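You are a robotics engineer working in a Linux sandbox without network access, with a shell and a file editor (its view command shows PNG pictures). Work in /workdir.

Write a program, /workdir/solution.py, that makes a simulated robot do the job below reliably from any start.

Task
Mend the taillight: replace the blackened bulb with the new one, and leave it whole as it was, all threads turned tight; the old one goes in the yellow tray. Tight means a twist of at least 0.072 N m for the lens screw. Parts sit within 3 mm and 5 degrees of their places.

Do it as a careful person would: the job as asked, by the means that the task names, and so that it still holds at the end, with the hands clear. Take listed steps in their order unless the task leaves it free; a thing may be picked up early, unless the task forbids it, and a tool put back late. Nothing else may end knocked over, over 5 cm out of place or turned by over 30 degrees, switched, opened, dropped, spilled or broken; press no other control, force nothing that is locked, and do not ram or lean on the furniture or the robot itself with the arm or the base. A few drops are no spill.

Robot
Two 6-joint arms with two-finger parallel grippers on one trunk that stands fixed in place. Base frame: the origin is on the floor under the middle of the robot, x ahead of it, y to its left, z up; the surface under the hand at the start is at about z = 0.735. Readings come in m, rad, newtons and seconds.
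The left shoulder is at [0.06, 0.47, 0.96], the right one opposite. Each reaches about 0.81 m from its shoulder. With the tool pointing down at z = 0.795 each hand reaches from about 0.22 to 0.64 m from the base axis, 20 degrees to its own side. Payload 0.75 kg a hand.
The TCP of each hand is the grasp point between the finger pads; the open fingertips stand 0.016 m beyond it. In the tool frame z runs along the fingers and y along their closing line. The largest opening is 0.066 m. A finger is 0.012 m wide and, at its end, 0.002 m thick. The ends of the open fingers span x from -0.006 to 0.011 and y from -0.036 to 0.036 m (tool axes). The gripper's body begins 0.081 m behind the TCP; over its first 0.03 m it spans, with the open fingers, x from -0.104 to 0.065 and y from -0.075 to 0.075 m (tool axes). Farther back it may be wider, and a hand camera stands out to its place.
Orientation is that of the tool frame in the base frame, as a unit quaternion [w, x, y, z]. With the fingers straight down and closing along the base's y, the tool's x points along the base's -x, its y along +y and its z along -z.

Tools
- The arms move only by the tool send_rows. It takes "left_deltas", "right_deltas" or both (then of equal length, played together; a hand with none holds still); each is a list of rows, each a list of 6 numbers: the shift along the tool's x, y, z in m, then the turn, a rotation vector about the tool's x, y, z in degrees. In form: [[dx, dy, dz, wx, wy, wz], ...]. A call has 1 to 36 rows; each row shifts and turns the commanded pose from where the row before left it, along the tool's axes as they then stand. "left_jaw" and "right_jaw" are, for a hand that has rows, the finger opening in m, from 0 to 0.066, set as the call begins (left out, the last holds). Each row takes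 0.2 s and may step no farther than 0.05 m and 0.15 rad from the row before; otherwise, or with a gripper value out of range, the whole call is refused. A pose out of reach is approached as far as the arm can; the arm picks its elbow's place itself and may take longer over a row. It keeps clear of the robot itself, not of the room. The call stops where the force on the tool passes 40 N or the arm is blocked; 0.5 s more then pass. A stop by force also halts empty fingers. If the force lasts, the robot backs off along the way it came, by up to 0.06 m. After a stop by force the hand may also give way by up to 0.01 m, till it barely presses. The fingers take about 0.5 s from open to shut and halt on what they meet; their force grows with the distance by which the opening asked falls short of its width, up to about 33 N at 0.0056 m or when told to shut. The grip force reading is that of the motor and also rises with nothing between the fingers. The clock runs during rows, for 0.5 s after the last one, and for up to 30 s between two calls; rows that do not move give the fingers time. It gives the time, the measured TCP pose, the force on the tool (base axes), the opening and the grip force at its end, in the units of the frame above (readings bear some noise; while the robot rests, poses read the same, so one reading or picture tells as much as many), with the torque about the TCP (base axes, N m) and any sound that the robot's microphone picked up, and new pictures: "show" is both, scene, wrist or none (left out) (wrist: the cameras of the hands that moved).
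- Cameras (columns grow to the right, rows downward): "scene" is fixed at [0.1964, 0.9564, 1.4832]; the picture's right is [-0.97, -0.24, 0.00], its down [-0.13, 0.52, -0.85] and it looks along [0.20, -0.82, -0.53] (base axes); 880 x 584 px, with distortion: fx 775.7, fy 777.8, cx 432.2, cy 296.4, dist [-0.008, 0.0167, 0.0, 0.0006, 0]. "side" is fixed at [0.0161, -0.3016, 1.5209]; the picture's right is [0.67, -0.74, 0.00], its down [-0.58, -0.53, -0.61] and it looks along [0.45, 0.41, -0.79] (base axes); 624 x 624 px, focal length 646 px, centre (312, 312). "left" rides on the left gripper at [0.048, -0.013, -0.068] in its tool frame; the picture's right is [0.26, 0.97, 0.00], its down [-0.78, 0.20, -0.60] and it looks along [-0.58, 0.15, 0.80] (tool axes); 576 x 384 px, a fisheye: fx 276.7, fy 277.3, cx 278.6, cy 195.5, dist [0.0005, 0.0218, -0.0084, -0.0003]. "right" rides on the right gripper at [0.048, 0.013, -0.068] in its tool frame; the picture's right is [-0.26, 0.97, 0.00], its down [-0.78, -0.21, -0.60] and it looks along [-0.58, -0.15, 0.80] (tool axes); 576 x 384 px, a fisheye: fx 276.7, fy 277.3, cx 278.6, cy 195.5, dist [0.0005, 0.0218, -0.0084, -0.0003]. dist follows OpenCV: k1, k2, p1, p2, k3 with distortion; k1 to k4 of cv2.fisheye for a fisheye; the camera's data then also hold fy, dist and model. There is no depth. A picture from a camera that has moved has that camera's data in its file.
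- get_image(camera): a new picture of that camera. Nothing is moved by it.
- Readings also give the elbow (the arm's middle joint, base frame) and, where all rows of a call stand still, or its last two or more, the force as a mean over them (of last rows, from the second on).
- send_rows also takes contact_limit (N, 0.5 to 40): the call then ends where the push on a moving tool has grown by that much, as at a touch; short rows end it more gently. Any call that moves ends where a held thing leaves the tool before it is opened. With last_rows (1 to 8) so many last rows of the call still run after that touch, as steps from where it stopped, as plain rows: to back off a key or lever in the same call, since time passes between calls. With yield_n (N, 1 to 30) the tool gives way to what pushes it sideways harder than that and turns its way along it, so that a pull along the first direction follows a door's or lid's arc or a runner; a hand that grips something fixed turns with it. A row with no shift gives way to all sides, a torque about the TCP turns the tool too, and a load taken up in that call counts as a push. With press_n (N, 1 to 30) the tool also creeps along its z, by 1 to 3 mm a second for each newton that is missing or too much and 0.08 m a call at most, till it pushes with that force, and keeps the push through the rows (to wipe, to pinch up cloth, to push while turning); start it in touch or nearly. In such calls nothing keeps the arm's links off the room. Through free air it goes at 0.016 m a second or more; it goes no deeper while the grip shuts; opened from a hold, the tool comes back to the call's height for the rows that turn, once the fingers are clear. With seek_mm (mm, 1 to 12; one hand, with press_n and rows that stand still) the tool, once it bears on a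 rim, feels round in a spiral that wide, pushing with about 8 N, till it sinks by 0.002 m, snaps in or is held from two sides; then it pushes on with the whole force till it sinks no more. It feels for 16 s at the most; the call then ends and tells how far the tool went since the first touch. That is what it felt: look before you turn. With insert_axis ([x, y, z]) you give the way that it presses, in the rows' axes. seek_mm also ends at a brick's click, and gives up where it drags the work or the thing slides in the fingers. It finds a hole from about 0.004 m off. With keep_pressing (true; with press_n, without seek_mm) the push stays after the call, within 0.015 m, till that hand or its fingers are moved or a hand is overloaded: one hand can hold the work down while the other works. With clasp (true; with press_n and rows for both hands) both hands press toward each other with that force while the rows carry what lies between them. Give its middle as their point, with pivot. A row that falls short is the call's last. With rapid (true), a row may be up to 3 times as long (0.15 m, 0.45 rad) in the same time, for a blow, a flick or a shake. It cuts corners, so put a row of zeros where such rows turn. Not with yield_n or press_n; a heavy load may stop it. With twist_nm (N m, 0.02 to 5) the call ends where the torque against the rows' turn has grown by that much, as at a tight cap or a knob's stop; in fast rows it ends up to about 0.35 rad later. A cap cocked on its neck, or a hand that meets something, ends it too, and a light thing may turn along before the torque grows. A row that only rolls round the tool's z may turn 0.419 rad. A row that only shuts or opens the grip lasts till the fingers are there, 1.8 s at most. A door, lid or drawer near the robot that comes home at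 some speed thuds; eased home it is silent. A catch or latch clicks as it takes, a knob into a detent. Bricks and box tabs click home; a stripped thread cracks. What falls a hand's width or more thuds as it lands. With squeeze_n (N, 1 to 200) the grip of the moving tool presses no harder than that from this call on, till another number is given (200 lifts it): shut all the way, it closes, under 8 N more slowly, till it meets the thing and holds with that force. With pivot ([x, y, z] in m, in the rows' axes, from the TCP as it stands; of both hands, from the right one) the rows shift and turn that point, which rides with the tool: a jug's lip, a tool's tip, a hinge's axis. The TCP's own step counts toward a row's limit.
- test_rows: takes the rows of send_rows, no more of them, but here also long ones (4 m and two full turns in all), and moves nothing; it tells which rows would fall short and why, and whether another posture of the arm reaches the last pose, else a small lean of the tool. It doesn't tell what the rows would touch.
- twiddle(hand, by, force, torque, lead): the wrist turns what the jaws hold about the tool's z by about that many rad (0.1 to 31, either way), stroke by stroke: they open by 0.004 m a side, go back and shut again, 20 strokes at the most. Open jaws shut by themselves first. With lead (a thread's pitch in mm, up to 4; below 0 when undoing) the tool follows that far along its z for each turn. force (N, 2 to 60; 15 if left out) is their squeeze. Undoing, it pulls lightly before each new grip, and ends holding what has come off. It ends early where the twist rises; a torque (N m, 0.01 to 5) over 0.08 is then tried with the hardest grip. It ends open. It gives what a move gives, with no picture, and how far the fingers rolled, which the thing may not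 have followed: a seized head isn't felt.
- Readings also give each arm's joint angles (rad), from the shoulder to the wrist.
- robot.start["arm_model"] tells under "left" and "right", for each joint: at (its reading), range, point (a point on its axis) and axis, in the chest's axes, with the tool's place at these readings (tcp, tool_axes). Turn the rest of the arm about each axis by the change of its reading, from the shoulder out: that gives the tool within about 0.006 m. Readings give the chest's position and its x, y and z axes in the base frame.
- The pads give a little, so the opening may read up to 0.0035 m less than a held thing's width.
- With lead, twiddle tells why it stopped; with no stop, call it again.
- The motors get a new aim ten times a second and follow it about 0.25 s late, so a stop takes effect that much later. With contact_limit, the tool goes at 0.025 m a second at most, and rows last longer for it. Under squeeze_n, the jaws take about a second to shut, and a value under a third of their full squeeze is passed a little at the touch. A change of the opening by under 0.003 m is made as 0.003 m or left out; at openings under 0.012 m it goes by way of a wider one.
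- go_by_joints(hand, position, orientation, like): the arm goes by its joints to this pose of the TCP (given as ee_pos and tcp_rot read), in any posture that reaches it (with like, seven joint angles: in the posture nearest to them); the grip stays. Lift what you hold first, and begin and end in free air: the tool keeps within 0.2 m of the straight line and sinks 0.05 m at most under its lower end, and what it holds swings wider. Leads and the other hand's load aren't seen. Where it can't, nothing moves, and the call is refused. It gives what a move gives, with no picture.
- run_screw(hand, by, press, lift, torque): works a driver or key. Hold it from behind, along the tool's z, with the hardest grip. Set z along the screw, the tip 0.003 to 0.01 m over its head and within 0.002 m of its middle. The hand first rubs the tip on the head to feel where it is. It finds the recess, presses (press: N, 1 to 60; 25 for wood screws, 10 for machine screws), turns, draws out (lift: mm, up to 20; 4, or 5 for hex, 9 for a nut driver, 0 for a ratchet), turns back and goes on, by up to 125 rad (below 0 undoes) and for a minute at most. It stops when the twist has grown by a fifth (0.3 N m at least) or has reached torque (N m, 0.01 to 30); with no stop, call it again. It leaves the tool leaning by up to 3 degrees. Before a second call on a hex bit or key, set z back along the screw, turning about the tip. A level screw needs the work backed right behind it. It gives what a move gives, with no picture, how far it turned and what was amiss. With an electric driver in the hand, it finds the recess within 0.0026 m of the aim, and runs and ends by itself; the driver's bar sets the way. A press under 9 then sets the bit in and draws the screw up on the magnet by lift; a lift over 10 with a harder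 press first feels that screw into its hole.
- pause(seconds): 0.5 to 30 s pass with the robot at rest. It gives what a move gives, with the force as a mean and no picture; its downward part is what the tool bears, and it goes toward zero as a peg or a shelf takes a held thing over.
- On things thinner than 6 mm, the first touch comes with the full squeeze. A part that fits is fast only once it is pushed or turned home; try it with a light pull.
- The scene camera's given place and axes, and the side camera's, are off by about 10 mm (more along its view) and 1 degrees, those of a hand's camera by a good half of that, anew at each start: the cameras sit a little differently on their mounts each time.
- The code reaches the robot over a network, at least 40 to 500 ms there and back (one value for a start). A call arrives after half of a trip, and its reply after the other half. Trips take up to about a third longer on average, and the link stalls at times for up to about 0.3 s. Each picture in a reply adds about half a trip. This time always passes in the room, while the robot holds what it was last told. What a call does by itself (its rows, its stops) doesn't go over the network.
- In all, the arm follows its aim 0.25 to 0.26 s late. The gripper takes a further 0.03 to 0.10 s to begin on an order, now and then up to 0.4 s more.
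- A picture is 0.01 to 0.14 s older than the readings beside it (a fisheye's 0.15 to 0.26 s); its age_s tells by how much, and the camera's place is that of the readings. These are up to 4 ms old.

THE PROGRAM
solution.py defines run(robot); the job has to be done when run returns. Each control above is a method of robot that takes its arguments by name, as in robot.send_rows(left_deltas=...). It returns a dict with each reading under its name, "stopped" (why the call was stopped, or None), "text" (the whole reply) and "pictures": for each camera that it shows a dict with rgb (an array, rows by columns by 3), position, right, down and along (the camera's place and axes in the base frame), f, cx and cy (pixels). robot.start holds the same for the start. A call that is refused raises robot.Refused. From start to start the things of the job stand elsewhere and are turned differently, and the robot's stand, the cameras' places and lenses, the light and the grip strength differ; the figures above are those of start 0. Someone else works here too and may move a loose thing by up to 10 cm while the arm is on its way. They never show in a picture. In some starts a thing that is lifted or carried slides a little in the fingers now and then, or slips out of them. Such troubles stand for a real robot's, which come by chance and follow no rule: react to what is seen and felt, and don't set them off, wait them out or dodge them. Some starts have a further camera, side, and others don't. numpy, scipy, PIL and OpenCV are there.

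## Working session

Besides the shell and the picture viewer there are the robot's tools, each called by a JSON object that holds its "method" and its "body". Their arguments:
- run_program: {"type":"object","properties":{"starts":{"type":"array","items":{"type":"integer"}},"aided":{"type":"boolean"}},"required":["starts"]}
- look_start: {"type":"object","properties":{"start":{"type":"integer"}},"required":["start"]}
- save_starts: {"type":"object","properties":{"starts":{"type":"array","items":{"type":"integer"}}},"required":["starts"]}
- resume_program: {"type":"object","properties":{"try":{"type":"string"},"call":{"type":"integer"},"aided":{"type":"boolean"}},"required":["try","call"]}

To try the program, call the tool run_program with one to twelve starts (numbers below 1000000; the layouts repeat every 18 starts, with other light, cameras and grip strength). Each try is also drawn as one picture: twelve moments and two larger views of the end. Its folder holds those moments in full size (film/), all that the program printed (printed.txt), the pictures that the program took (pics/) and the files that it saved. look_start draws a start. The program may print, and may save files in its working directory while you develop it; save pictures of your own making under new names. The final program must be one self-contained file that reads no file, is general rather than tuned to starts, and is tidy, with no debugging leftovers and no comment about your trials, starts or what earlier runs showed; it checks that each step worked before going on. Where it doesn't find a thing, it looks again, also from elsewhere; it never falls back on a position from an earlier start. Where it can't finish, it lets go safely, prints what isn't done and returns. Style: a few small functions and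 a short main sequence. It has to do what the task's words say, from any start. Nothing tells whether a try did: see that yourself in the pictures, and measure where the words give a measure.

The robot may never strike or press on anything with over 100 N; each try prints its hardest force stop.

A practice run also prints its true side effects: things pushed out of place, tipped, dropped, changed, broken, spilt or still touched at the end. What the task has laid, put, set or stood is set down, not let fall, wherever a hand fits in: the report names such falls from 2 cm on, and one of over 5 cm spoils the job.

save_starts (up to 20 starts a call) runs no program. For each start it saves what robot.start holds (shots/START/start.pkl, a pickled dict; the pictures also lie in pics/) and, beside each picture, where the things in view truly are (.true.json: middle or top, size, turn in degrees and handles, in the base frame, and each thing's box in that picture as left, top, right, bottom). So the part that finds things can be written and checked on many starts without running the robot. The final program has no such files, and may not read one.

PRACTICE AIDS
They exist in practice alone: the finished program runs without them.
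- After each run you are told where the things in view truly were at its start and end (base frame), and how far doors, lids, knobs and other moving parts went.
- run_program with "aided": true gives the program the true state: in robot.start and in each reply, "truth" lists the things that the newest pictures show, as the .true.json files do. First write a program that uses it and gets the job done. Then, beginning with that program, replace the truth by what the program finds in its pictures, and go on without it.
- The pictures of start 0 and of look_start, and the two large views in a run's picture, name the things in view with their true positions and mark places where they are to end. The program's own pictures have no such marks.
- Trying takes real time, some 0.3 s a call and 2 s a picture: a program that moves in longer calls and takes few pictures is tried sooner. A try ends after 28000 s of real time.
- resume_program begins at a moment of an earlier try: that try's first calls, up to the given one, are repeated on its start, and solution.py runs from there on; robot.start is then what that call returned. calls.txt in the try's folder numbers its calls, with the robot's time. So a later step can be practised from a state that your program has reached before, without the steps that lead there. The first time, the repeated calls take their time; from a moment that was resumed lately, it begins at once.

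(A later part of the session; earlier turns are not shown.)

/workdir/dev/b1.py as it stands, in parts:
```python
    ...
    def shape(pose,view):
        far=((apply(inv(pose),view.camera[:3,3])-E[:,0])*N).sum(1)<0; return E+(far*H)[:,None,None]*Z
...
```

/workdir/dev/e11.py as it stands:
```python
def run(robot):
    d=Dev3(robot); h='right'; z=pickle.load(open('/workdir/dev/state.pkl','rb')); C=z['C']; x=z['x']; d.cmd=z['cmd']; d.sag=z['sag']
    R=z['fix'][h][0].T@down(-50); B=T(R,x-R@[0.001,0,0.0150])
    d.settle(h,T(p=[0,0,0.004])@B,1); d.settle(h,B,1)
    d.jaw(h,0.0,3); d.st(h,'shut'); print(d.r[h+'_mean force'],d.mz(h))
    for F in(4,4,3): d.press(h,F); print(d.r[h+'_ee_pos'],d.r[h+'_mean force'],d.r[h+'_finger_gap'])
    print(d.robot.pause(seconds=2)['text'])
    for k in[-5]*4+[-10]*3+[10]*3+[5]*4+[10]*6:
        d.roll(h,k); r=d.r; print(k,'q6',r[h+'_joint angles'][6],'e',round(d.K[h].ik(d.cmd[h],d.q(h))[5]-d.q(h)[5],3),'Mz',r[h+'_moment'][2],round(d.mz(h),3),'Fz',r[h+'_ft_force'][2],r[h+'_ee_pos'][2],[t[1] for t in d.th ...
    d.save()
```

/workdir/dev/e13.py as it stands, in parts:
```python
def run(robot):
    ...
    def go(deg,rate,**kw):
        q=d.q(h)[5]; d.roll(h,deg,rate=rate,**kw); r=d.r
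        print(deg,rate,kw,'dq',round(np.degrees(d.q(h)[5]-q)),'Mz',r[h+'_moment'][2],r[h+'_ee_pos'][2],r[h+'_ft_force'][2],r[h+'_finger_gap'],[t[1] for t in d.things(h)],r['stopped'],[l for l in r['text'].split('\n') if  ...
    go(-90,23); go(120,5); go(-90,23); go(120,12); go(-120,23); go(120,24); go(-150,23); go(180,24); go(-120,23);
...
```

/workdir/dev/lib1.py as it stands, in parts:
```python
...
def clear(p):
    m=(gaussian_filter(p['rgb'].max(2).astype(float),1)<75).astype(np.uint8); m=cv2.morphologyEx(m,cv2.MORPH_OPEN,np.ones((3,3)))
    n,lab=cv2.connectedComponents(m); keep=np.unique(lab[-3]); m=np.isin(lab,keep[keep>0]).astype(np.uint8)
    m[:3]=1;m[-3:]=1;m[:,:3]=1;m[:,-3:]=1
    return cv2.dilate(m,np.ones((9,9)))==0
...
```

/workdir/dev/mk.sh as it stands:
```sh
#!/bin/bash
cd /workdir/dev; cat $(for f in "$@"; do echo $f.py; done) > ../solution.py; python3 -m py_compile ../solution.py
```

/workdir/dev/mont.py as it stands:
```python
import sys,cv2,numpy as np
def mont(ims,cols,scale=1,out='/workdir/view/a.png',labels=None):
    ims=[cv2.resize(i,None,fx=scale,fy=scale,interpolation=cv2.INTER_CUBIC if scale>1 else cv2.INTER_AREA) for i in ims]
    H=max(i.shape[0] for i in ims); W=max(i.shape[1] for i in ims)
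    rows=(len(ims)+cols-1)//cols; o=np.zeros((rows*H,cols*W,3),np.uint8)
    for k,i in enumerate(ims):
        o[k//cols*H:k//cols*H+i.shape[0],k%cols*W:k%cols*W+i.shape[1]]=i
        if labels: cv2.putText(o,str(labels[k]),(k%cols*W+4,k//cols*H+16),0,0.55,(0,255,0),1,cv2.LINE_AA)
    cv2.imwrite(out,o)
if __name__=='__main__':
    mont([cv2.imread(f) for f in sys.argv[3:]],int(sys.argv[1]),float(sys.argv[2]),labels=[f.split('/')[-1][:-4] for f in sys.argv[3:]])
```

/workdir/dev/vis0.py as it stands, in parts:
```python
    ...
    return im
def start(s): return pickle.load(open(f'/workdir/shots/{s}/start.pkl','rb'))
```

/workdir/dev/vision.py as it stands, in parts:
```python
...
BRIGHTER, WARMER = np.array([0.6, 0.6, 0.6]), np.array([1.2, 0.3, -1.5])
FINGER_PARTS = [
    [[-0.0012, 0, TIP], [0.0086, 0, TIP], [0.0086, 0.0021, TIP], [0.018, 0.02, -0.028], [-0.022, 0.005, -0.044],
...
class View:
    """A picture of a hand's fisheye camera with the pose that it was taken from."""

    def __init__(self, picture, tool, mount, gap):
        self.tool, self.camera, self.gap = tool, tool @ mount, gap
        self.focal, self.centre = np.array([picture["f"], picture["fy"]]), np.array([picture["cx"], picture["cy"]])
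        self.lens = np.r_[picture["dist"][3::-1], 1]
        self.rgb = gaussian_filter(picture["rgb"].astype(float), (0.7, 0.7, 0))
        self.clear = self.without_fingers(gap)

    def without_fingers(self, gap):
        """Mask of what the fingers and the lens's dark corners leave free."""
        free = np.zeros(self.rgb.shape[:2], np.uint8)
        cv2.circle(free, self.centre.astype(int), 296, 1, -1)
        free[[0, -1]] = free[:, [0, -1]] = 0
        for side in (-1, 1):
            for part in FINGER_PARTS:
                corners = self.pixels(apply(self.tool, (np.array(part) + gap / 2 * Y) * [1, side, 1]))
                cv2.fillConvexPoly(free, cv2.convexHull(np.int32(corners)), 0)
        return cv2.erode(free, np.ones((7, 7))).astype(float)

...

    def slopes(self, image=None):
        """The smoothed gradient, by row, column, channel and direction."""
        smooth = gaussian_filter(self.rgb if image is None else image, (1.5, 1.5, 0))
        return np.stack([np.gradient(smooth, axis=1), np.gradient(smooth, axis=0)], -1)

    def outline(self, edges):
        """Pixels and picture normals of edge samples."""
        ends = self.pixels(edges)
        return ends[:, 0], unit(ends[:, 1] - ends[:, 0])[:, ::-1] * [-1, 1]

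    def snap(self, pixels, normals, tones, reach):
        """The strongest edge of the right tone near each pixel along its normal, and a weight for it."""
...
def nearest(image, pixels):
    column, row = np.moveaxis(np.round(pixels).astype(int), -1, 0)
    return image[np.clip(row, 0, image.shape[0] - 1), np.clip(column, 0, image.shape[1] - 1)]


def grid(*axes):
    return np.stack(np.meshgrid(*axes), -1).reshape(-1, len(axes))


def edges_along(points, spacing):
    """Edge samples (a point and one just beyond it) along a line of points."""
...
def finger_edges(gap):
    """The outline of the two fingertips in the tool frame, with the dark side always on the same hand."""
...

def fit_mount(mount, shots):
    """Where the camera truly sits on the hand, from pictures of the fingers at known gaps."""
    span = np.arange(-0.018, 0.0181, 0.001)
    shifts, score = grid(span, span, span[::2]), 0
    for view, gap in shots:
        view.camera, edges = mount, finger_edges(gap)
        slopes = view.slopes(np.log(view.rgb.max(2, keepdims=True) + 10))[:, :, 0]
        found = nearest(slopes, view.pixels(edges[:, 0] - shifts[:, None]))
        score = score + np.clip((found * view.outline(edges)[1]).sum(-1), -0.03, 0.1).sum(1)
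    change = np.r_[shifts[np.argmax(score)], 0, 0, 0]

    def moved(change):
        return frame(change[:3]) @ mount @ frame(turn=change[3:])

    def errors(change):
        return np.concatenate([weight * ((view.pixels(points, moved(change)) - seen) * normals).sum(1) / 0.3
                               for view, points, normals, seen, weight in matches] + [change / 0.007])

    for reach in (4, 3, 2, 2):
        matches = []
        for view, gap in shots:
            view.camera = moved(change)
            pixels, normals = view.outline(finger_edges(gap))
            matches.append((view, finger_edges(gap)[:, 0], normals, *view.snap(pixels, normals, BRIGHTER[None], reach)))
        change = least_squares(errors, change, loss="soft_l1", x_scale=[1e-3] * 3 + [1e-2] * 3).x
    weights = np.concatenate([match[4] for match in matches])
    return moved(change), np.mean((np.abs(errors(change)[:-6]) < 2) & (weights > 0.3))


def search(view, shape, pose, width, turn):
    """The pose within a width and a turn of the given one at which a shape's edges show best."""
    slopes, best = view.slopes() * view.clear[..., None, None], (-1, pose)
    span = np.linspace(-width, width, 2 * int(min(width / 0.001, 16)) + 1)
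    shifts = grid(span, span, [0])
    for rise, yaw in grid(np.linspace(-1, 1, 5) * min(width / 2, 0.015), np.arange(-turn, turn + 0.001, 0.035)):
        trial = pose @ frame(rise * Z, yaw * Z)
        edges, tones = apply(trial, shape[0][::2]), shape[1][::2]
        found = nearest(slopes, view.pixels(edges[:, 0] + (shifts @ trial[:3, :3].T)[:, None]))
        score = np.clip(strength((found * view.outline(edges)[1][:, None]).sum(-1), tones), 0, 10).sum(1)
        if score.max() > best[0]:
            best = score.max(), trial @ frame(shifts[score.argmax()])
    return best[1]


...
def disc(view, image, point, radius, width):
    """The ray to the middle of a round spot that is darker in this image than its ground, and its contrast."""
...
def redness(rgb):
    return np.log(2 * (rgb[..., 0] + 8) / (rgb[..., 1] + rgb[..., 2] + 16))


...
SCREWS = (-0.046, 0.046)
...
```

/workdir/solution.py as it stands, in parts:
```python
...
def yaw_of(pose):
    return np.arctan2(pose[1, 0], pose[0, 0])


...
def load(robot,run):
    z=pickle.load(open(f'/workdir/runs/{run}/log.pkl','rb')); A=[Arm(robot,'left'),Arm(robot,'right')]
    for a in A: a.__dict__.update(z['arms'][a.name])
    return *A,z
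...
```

```bash
cd /workdir/dev; cp core.py core_old.py; cp vision.py vision_old.py; cat > core.py <<'E'
"""Mend the taillight: lens off, old bulb into the tray, new bulb in, lens on, both screws tight."""
import cv2
import numpy as np
from numpy.linalg import inv, norm
from scipy.ndimage import gaussian_filter, map_coordinates, maximum_filter
from scipy.optimize import least_squares
from scipy.spatial.transform import Rotation


class Trouble(Exception):
    """A step cannot be finished."""


# ---------------------------------------------------------------- geometry

X, Y, Z = np.eye(3)


def frame(position=(0, 0, 0), turn=(0, 0, 0)):
    """A pose from a position and a rotation vector."""
    pose = np.eye(4)
    pose[:3, :3], pose[:3, 3] = cv2.Rodrigues(np.array(turn, float))[0], position
    return pose


def apply(pose, points):
    return np.asarray(points) @ pose[:3, :3].T + pose[:3, 3]


def rotvec(pose):
    return Rotation.from_matrix(pose[:3, :3]).as_rotvec()


def unit(vector):
    return vector / (norm(vector, axis=-1, keepdims=True) + 1e-12)


def bearing(vector):
    return np.arctan2(vector[1], vector[0])


def grid(*axes):
    return np.stack(np.meshgrid(*axes), -1).reshape(-1, len(axes))


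def down(position, heading=0.0, tilt=0.0):
    """The tool pointing down and tilted towards a heading; its camera is on the side that it comes from."""
    return frame(position, heading * Z) @ frame(turn=(np.pi - tilt) * Y)


# ---------------------------------------------------------------- arms

JOINTS = [0, 1, 3, 4, 5, 6]
AXES = np.array([Z, Y, Y, Z, Y, Z])
LINKS = np.array([0 * Z, [0.0595, 0, 0.3], 0.3 * Z, 0 * Z, 0 * Z, 0.2 * Z])
LOWEST = np.array([-3.0, -1.7, 0.5, -2.4, 0.22, -2.95])          # clear of the stops and of the straight postures
HIGHEST = np.array([3.0, 1.2, 3.0, 2.4, 2.1, 2.95])
FRICTION = np.array([0.003, 0.014, 0.011, 0.006, 0.006, 0.004])   # rad by which a joint trails its aim
STIFFNESS = np.array([140, 160, 140, 30, 30, 10.0])               # N m / rad
TIP = 0.016                                                       # fingertips beyond the TCP
MOUNTS = {"left": frame([0.0475, -0.0127, -0.068], [-0.5436, -0.4177, 1.2641]),
          "right": frame([0.0475, 0.0127, -0.068], [-0.4479, -0.5828, 1.7599])}


class Arm:
    """One arm and its camera. `aim` holds the commanded joint angles, `offsets` what their readings lack."""

    def __init__(self, robot, name):
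        self.robot, self.name, self.reading = robot, name, robot.start
        model = robot.start["arm_model"][name]
        self.shoulder = np.add(model["point"][1], robot.start["chest position"])
        self.side = np.sign(self.shoulder[1])
        self.signs = np.where(AXES[:, 2], np.sign(model["axis"][0][2]), 1)
        self.mount, self.offsets, self.calibrated = MOUNTS[name], np.zeros(6), False
        self.aim, self.sag = self.angles(), np.array([0, -0.01, 0.004, 0, 0, 0])

    def read(self, key):
        return np.array(self.reading[f"{self.name}_{key}"])

    def angles(self):
        return self.read("joint angles")[JOINTS] * self.signs

    def chain(self, joints):
        pose = frame(self.shoulder)
        for axis, link, angle in zip(AXES, LINKS, joints):
            pose = pose @ frame(turn=angle * axis) @ frame(link)
        return pose

    def pose(self, joints=None):
        """Where the tool truly is at these joint readings, or now."""
        return self.chain((self.angles() if joints is None else joints) + self.offsets)

    def joints(self, target):
        """The joint readings at which the tool is at a pose."""
        wrist, upper, fore = apply(target, -LINKS[5]) - self.shoulder, norm(LINKS[1]), norm(LINKS[2])
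        bend = np.arccos(np.clip((wrist @ wrist - upper ** 2 - fore ** 2) / (2 * upper * fore), -1, 1))
        lift = np.arctan2(norm(wrist[:2]), wrist[2]) - np.arctan2(fore * np.sin(bend), upper + fore * np.cos(bend))
        crank = np.arctan2(LINKS[1, 0], LINKS[1, 2])
        hand = inv(frame(turn=bearing(wrist) * Z) @ frame(turn=(lift + bend) * Y)) @ target
        turns = bearing(hand[:, 2]), np.arccos(np.clip(hand[2, 2], -1, 1)), bearing(hand[2, :2] * [-1, 1])
        return np.r_[bearing(wrist), lift - crank, bend + crank, turns] - self.offsets

    def margin(self, *targets):
        """By how many rad the joints keep inside their working range at all these poses."""
        joints = np.array([self.joints(target) for target in targets])
        return min((joints - LOWEST).min(), (HIGHEST - joints).min())

    def checked(self, target):
        if self.margin(target) < -0.08:
            raise Trouble(f"the {self.name} arm cannot reach {target[:3, 3].round(3)}")
        return self.joints(target)

    def send(self, path, jaw=None, **options):
        """Run through joint aims, a row each. Tells why it stopped early, if it did."""
        if jaw is not None:
            options[f"{self.name}_jaw"] = float(jaw)
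        for first in range(0, len(path), 36):
            poses = [self.chain(joints) for joints in [self.aim, *path[first:first + 36]]]
            steps = [inv(a) @ b for a, b in zip(poses, poses[1:])]
            rows = [np.round(np.r_[step[:3, 3], np.degrees(rotvec(step))], 8).tolist() for step in steps]
            self.reading = self.robot.send_rows(**{f"{self.name}_deltas": rows}, **options)
            if self.reading["stopped"]:
                self.aim = self.angles()
                return self.reading["stopped"]
            self.aim = path[first:first + 36][-1]

    def towards(self, goal, rate=0.1):
        """Joint aims from the present one to a goal, at so many rad a row."""
        change = np.abs(goal - self.aim)
        return list(np.linspace(self.aim, goal, int(max(change[:3].sum() * 1.6, change.sum()) / rate) + 2)[1:])

    def go(self, goal, rate=0.1, **options):
        return self.send(self.towards(goal, rate) + [goal], **options)

    def roll_to(self, wrist, rate=0.41, **options):
        return self.send(self.towards(np.r_[self.aim[:5], wrist], rate), **options)

    def travel(self, target):
        """Go to a pose through free air, by the joints."""
        goal, like = self.checked(target) + self.sag, np.zeros(7)
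        pose, like[JOINTS] = self.chain(goal), goal * self.signs
        turn = np.roll(Rotation.from_matrix(pose[:3, :3]).as_quat(), 1)
        self.reading = self.robot.go_by_joints(hand=self.name, position=pose[:3, 3].tolist(),
                                               orientation=turn.tolist(), like=like.tolist())
        self.aim = self.angles() if self.reading["stopped"] else goal

    def move(self, target, step=0.02, **options):
        """Go straight to a pose."""
        start = self.pose(self.aim - self.sag)
        shift, twist = target[:3, 3] - start[:3, 3], rotvec(inv(start) @ target)
        shares = np.linspace(0, 1, int(max(norm(shift) / step, norm(twist) / 0.1)) + 2)[1:]
        path = [self.checked(frame(t * shift) @ start @ frame(turn=t * twist)) + self.sag for t in shares]
        return self.send(path + path[-1:], **options)

    def rise(self, height, **options):
        return self.move(frame(height * Z) @ self.pose(self.aim - self.sag), **options)

    def reach(self, target, across=0.0015, upright=0.002, tries=4):
        """Come to rest at a pose, helping each joint over its friction. Tells whether it got there."""
        goal, sag = self.checked(target), self.sag
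        if np.abs(goal - self.angles()).max() > 0.06 and self.move(target):
            return False
        for _ in range(tries):
            pushed = goal + sag + FRICTION * np.clip((goal - self.angles()) / 0.004, -1, 1)
            if self.send(self.towards(pushed) + [pushed] * 2 + [goal + sag]):
                return False
            error, miss = self.pose()[:3, 3] - target[:3, 3], goal - self.angles()
            sag = sag + 0.35 * miss / max(1, np.abs(miss / FRICTION).max() / 2)
            if norm(error[:2]) < across and abs(error[2]) < upright:
                self.sag = sag
                return True
        return False

    def loaded(self, force):
        """The joint aims at which the tool, held where it is, pushes downward by so much more."""
        sink = np.array([self.pose(self.aim)[2, 3] - self.pose(self.aim + 1e-4 * e)[2, 3] for e in np.eye(6)]) / 1e-4
        return self.aim + sink * force / STIFFNESS

    def press(self, force):
        return self.send(self.towards(self.loaded(force), 0.03) + [self.loaded(force)] * 2)

    def grip(self, opening, squeeze=200, rows=1):
        """Set the jaws and tell their gap."""
        self.send([self.aim] * rows, opening, squeeze_n=squeeze)
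        return float(self.read("finger_gap"))

    def look(self):
        self.send([self.aim] * 2, show="wrist")
        return View(self.reading["pictures"][self.name], self)
E
python3 - <<'E'
s=open('vision.py').read()
s=s.replace('''    def __init__(self, picture, tool, mount, gap):
        self.tool, self.camera, self.gap = tool, tool @ mount, gap
''','''    def __init__(self, picture, arm):
        self.joints, self.tool, self.gap = arm.angles(), arm.pose(), float(arm.read("finger_gap"))
        self.camera = self.tool @ arm.mount
''').replace("self.without_fingers(gap)","self.without_fingers()").replace("def without_fingers(self, gap):","def without_fingers(self):").replace("(np.array(part) + gap / 2 * Y)","(np.array(part) + self.gap / 2 * Y)")
s=s.replace('''def grid(*axes):
    return np.stack(np.meshgrid(*axes), -1).reshape(-1, len(axes))


''','')
s=s.replace('''    def slopes(self, image=None):''','''    def plan(self, image, height):
        """An image of this view as a map of the bench at a height; zero where it is out of sight."""
        pixels = self.pixels(MAP + height * Z).astype(np.float32)
        return cv2.remap((image.T * self.clear.T).T, pixels, None, cv2.INTER_LINEAR)

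    def slopes(self, image=None):''')
s=s.replace('''FINGER_PARTS = [''','''PITCH = 0.0015
MAP = np.stack(np.meshgrid(np.arange(0.14, 0.6, PITCH), np.arange(-0.46, 0.46, PITCH), 0.0), -1)[:, :, 0]
FINGER_PARTS = [''')
a=s.index('def fit_mount'); b=s.index('def search')
s=s[:a]+'''def fit_mount(mount, views):
    """Where the camera truly sits on the hand, from the fingertips in these views."""
    def moved(change):
        return frame(change[:3]) @ mount @ frame(turn=change[3:])

    def errors(change):
        return np.concatenate([weight * ((view.pixels(points, moved(change)) - seen) * normals).sum(1) / 0.3
                               for view, points, normals, seen, weight in matches] + [change / 0.007])

    span = np.arange(-0.018, 0.0181, 0.001)
    shifts, score = grid(span, span, span[::2]), 0
    for view in views[:4]:
        pixels, normals = view.outline(finger_edges(view.gap), mount)
        slopes = view.slopes(np.log(view.rgb.max(2, keepdims=True) + 10))[:, :, 0]
        found = nearest(slopes, view.pixels(finger_edges(view.gap)[:, 0] - shifts[:, None], mount))
        score = score + np.clip((found * normals).sum(-1), -0.03, 0.1).sum(1)
    change = np.r_[shifts[np.argmax(score)], 0, 0, 0]
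    for reach in (4, 3, 2, 2):
        matches = []
        for view in views:
            edges = finger_edges(view.gap)
            pixels, normals = view.outline(edges, moved(change))
            matches.append((view, edges[:, 0], normals, *view.snap(pixels, normals, BRIGHTER[None], reach)))
        change = least_squares(errors, change, loss="cauchy", x_scale=[1e-3] * 3 + [1e-2] * 3).x
    weights = np.concatenate([match[4] for match in matches])
    return moved(change), np.mean((np.abs(errors(change)[:-6]) < 2) & (weights > 0.3))


'''+s[b:]
s=s.replace('''    def outline(self, edges):
        """Pixels and picture normals of edge samples."""
        ends = self.pixels(edges)''','''    def outline(self, edges, camera=None):
        """Pixels and picture normals of edge samples."""
        ends = self.pixels(edges, camera)''')
s=s.replace("yaw_of(","bearing_of(")
s=s.replace('''    return np.log(2 * (rgb[..., 0] + 8) / (rgb[..., 1] + rgb[..., 2] + 16))''','''    """High on the red lens, low on yellow and brass, about zero on all else."""
    return np.log(rgb + 8) @ [1, -2, 1]''')
s+='''BOARD, TOP, HEAD = 0.745, 0.795, 0.0025     # heights of the board and the seated lens, and of a screw's head over it


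def see_screws(view, height=TOP):
    """The rays to the two screw heads, as pale spots in the red the right way apart; or None."""
    image = redness(view.rgb)
    red = gaussian_filter(view.plan(image, height), 0.7)
    ring = [np.roll(red, np.int32(np.round(5.5 * np.array([np.cos(a), np.sin(a)]))), (0, 1)) for a in np.arange(12) * 0.5236]
    spot = np.sort(ring, axis=0)[1] - np.maximum(red, 0)
    found = (spot > 0.1) & (spot == maximum_filter(spot, 9))
    points, scores = MAP[found] + height * Z, spot[found]
    pairs = np.minimum(scores, scores[:, None]) * (np.abs(norm(points - points[:, None], axis=-1) - 0.092) < 0.012)
    if not pairs.any():
        return None
    ends = sorted(points[list(np.unravel_index(pairs.argmax(), pairs.shape))], key=lambda point: -point[1])
    return np.array([disc(view, image, point, 0.0043, 0.004)[0] for point in ends])


def lens_between(view, rays):
    """The lens's pose from the rays to its screws; their spacing tells the height."""
    ends = rays / -rays[:, 2:]
    ends = view.camera[:3, 3] + ends * 0.092 / norm(ends[1] - ends[0])
    return frame(ends.mean(0) - HEAD * Z, bearing(ends[1] - ends[0]) * Z)
'''
open('vision.py','w').write(s)
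E
cat > steps.py <<'E'


# ---------------------------------------------------------------- looking round

SAFE = 0.88     # height of the TCP for travelling


def lift_clear(arm, height=SAFE):
    if arm.pose()[2, 3] < height - 0.01:
        arm.rise(height - arm.pose()[2, 3] + 0.005)


def park(arm):
    lift_clear(arm)
    arm.travel(down([0.22, 0.38 * arm.side, 1.0], -0.5 * arm.side))


def look_at(arm, point, distance, swing=0.0, tilt=0.1, roll=0.0):
    """A view of a point from the arm's own side, tilted as far as its reach needs; None if there is no such pose."""
    heading = bearing(point - arm.shoulder) - arm.side * swing
    for more in np.arange(0, 0.7, 0.1):
        target = down(point, heading, tilt + more) @ frame(turn=roll * Z) @ frame([0.35 * distance - 0.02, 0, -distance])
        if arm.margin(target) > 0.05:
            lift_clear(arm, min(SAFE, target[2, 3]))
            arm.travel(target)
            return arm.look()


def vantages(arm, points, distance=0.22):
    """Views of these places on the bench with open fingers, then the same from other sides."""
    arm.grip(0.066)
    for swing, roll in ((0, 0), (0.5, 0.6), (-0.3, -1.2)):
        for point in points:
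            view = look_at(arm, np.r_[point[:2], BOARD], distance, swing, roll=roll)
            if view is not None:
                yield view


def find_lens(arm, guess):
    for view in vantages(arm, [guess, [0.42, -0.05], [0.32, 0.2], [0.38, -0.2]]):
        rays = see_screws(view)
        if rays is not None:
            return lens_between(view, rays)
    raise Trouble("the lens is not to be seen")


def solve_offsets(arm, lens, sights):
    """The joint offsets and the lens's pose that explain the sights of its screws, and each sight's error."""
    def placed(values):
        return frame([*values[6:8], TOP], values[8] * Z)

    def errors(values):
        heads = apply(placed(values), np.outer(SCREWS, X) + HEAD * Z)
        return np.array([np.cross(apply(inv(arm.chain(joints + values[:6]) @ arm.mount), heads), rays)
                         for joints, rays in sights])

    values, spread = np.r_[np.zeros(6), lens[:2, 3], bearing(lens[:, 0])], np.array([0.002, 0.01, 0.01, 0.05, 0.05, 0.05])
    for loss in ("soft_l1", "cauchy"):
        values = least_squares(lambda v: np.r_[errors(v).ravel() / 0.0006, v[:6] / spread], values, loss=loss, x_scale=0.01).x
    return values[:6], placed(values), norm(errors(values), axis=-1).max(1)


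def calibrate(arm, guess):
    """Find how the camera sits and what the joint readings lack, from views of the closed taillight. Gives its pose."""
    for _ in range(3):
        lens, views, sights = find_lens(arm, guess), [], []
        middle = np.r_[lens[:2, 3], TOP]
        for distance, swing, tilt, roll in ((0.14, 0, 0.1, 0), (0.09, 0, 0.1, 1.5), (0.1, 0, 0.1, 2.7), (0.09, 0, 0.1, -1.5),
                                            (0.1, -0.6, 0.5, 0), (0.1, 0.6, 0.5, 0), (0.11, 0.55, 0.85, 0), (0.1, 0, 0.35, 0)):
            view = look_at(arm, middle, distance, swing, tilt, roll)
            rays = see_screws(view) if view else None
            if rays is not None:
                seen = lens_between(view, rays)
                order = 1 if seen[:, 0] @ lens[:, 0] > 0 else -1
                middle = np.r_[seen[:2, 3], TOP]
                sights.append((view.joints, rays[::order] @ view.camera[:3, :3]))
                views.append(view)
                if len(views) < 6:
                    arm.grip(0.025)
                    views.append(arm.look())
                    arm.grip(0.066)
        if len(sights) >= 5:
            arm.mount, share = fit_mount(MOUNTS[arm.name], views)
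            arm.offsets, lens, errors = solve_offsets(arm, lens, sights)
            log("calibrate", arm.name, share, (arm.mount - MOUNTS[arm.name])[:3, 3] * 1e3, np.degrees(arm.offsets), errors * 1e3, lens[:2, 3], np.degrees(bearing(lens[:, 0])))
            if share > 0.5 and np.sum(errors < 0.002) >= max(5, len(sights) - 1):
                arm.calibrated = True
                return lens
    raise Trouble(f"the {arm.name} arm's pictures do not agree")
E
cat > dbg.py <<'E'


import pickle, zlib
np.set_printoptions(precision=4,suppress=True,linewidth=200)
LOG=[]; _look=Arm.look; ARMS=[]; TAG=['']
def look(self):
    v=_look(self); p=dict(self.reading['pictures'][self.name]); p['rgb']=cv2.imencode('.png',p['rgb'])[1]
    LOG.append(dict(h=self.name,p=p,q=v.joints,tool=v.tool,mount=self.mount,offsets=self.offsets,truth=self.reading.get('truth'),t=self.reading['clock'],gap=v.gap,tag=__import__('sys')._getframe(2).f_code.co_name)); return v
Arm.look=look
def log(*a): print(*[np.round(x,4) if isinstance(x,(float,np.floating)) else x for x in a])
def save(arms,**kw):
    pickle.dump(dict(log=LOG,arms={a.name:dict(aim=a.aim,sag=a.sag,mount=a.mount,offsets=a.offsets,calibrated=a.calibrated) for a in arms},**kw),open('log.pkl','wb'))
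def load(robot,run):
    z=pickle.load(open(f'/workdir/runs/{run}/log.pkl','rb')); A=[Arm(robot,'left'),Arm(robot,'right')]
    for a in A: a.__dict__.update(z['arms'][a.name])
    return *A,z
def things(a,*names):
    d={}
    for c in('scene',a.name):
        for t in a.robot.get_image(camera=c).get('truth') or []:
            if 'centre' in t and any(n in t['name'] for n in names): d[t['name'],tuple(t['centre'])]=(t['name'][:9],t['centre'],t.get('yaw'),t.get('tilt'))
    return list(d.values())
def st(a,tag=''):
    print(tag,a.name[0],'t',a.reading['clock'],a.pose()[:3,3],'w %.2f'%a.angles()[5],'F',a.read('ft_force'),'Mz',a.read('moment')[2],'gap',a.read('finger_gap'),a.read('grip_force'),a.reading['stopped'] or '',[l for l in a.reading['text'].split('\n') if not l.startswith(('left','right','chest','clock'))] or '')
E
cat > off.py <<'E'
import sys,pickle,types; sys.path.insert(0,'/workdir/dev')
for f in('core','vision','steps'): exec(open(f'/workdir/dev/{f}.py').read())
from mont import mont
np.set_printoptions(precision=4,suppress=True,linewidth=200)
def log(*a): print(*a)
def arms(s=0):
    rob=types.SimpleNamespace(start=pickle.load(open(f'/workdir/shots/{s}/start.pkl','rb'))); return {h:Arm(rob,h) for h in('left','right')}
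def views(run,final=False,pick=None):
    z=pickle.load(open(f'/workdir/runs/{run}/log.pkl','rb')); V=[]; A=arms()
    for i,l in enumerate(z['log']):
        if pick is not None and not pick(i,l): continue
        a=A[l['h']]; src=z['arms'][l['h']] if final else l; a.mount,a.offsets=src['mount'],src['offsets']; l['p']['rgb']=cv2.imdecode(l['p']['rgb'],1)
        q=np.zeros(7); q[JOINTS]=l['q']*a.signs; a.reading={a.name+'_joint angles':q,a.name+'_finger_gap':l['gap']}; v=View(l['p'],a); v.l=l; v.i=i; V.append(v)
    return V,z
def draw(v,*Ps,scale=2,crop=None,mask=False,gamma=0.7):
    im=(255*(v.l['p']['rgb'][:,:,::-1]/255.)**gamma).astype(np.uint8)
    if mask: im[...,1][v.clear==0]//=2
    im=cv2.resize(im,None,fx=scale,fy=scale,interpolation=cv2.INTER_CUBIC); cols=[(0,255,0),(255,0,255),(255,255,0),(0,255,255),(255,128,0)]
    for k,P in enumerate(Ps):
        for u in v.pixels(np.reshape(P,(-1,3))):
            if np.all(np.abs(u)<5000): cv2.circle(im,tuple(int(round(a)) for a in ((u+0.5)*scale-0.5)*16),18,cols[k%5],-1,cv2.LINE_AA,4)
    if crop is not None:
        c=(v.pixels(crop[0])*scale).astype(int); w,h=crop[1]; c=np.clip(c,0,np.array(im.shape[1::-1])-1); im=np.pad(im,((h,h),(w,w),(0,0)))[c[1]+h//2:c[1]+h//2+h,c[0]+w//2:c[0]+w//2+w]
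    return im
def top(m): return np.ascontiguousarray(np.swapaxes(m,0,1)[::-1,::-1])
E
cat > t6.py <<'E'
def run(robot):
    L,R=Arm(robot,'left'),Arm(robot,'right')
    try:
        park(R); st(R); print(R.aim-R.angles()); W=calibrate(L,[0.4,0.0]); st(L)
        for v,_ in zip(vantages(L,[[0.33,0.08],[0.3,0.28],[0.44,0.14]]),range(3)): pass
        park(L); W=calibrate(R,W[:2,3])
        for v,_ in zip(vantages(R,[[0.33,0.05],[0.42,-0.2]]),range(2)): pass
        import json,glob
        b=[t for t in sum([robot.get_image(camera=c)['truth'] for c in('scene','right')],[]) if t['name']=='new bulb'][0]
        for roll in(0,1.5): look_at(R,np.array(b['centre']),0.1,roll=roll)
    except Trouble as e: print('TROUBLE',e)
    finally: save([L,R])
E
./mk.sh core vision steps dbg t6; python3 - <<'E'
from off import *
for h,a in arms().items():
    T=a.pose(); print(T[:3,3],a.read('ee_pos'),a.angles(),a.joints(T))
    q=np.array([0.3,0.5,1.2,-1,0.7,2.]); print(a.joints(a.chain(q)))
print(down([0,0,0],0,0.5))
E
```

```text
[0.323  0.1425 0.9906] [0.3232 0.1418 0.9908] [-0.894  0.234  1.496 -0.     1.429 -0.89 ] [-0.894  0.234  1.496  0.     1.429 -0.89 ]
[ 0.3  0.5  1.2 -1.   0.7  2. ]
[ 0.4205 -0.2528  1.0251] [ 0.4208 -0.2531  1.0254] [0.541 0.223 1.396 0.002 1.538 0.536] [0.541 0.223 1.396 0.002 1.538 0.536]
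[ 0.3  0.5  1.2 -1.   0.7  2. ]
[[-0.8776  0.      0.4794  0.    ]
 [ 0.      1.      0.      0.    ]
 [-0.4794  0.     -0.8776  0.    ]
 [ 0.      0.      0.      1.    ]]
```

{"method": "run_program", "body": {"starts": [0], "aided": true}}

```text
start 0: the program ran to its end; ended at 131 s after 85 calls; force stops 0; side effects: none; picture: runs/034_start0/film.png
truly, at the start (base frame, m): taillight body middle [0.442, -0.035, 0.767], turned -112.0 degrees; red tail lens middle [0.448, -0.037, 0.773], turned -112.0 degrees; new bulb middle [0.343, -0.149, 0.754], turned 124.0 degrees; lens screw middle [0.465, 0.005, 0.787], turned -112.0 degrees; lens screw middle [0.431, -0.08, 0.787], turned -112.0 degrees; yellow tray top [0.442, 0.173, 0.749], turned -90.0 degrees; yellow tray middle [0.442, 0.173, 0.76], turned -90.0 degrees; taillight parts board middle [0.381, -0.027, 0.746], turned -90.0 degrees; orange cross screwdriver middle [0.29, -0.166, 0.76], turned -90.0 degrees; taillight leaflet middle [0.706, -0.094, 0.868], turned -107.0 degrees; yellow patch lead middle [0.514, -0.515, 0.737]; yellow plug middle [0.609, -0.479, 0.741], turned -90.0 degrees
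truly, at the end (base frame, m): taillight body middle [0.442, -0.035, 0.767], turned -112.0 degrees; red tail lens middle [0.448, -0.037, 0.773], turned -112.0 degrees; new bulb middle [0.343, -0.149, 0.754], turned 124.0 degrees; lens screw middle [0.465, 0.005, 0.787], turned -112.0 degrees; lens screw middle [0.431, -0.08, 0.787], turned -112.0 degrees; yellow tray top [0.442, 0.173, 0.749], turned -90.0 degrees; orange cross screwdriver middle [0.29, -0.166, 0.76], turned -90.0 degrees; taillight parts board middle [0.381, -0.027, 0.746], turned -90.0 degrees; yellow tray middle [0.442, 0.173, 0.76], turned -90.0 degrees; taillight leaflet middle [0.706, -0.094, 0.868], turned -107.0 degrees; yellow patch lead middle [0.514, -0.515, 0.737]; orange work shirt middle [0.589, 0.495, 0.781], its own corners (two of the hem, then the upper outer ends) [[0.549, 0.535, 0.737], [0.483, 0.46, 0.737], [0.605, 0.435, 0.736], [0.513, 0.601, 0.736]], the middle of its top edge [0.59, 0.497, 0.737], 12% lying open
 r t 1.9 [ 0.218  -0.3804  0.9992] w 0.02 F [3.2 1.1 2.3] Mz -0.01 gap 0.0659 0.1  
[-0.0034 -0.0086  0.0005  0.     -0.0053 -0.0094]
calibrate left 0.967 [ 3.577   0.4646 -7.8129] [-0.     -0.0313  0.4365  2.246  -2.4267  2.5149] [0.2129 0.276  0.6165 0.7323 0.458  0.5643] [ 0.4592 -0.033 ] -111.6963
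 l t 48.2 [0.4237 0.0057 0.879 ] w 0.01 F [-5.8  7.6 -0.4] Mz 0.02 gap 0.0659 0.0  
calibrate right 0.9703 [ 1.0553 -3.1078 -1.3619] [-0.      0.0491  0.0832 -2.7063 -1.3783 -1.3996] [0.1898 0.3826 0.8589 0.5661 0.2446 0.3821 0.8684] [ 0.4582 -0.0455] -111.5334
```

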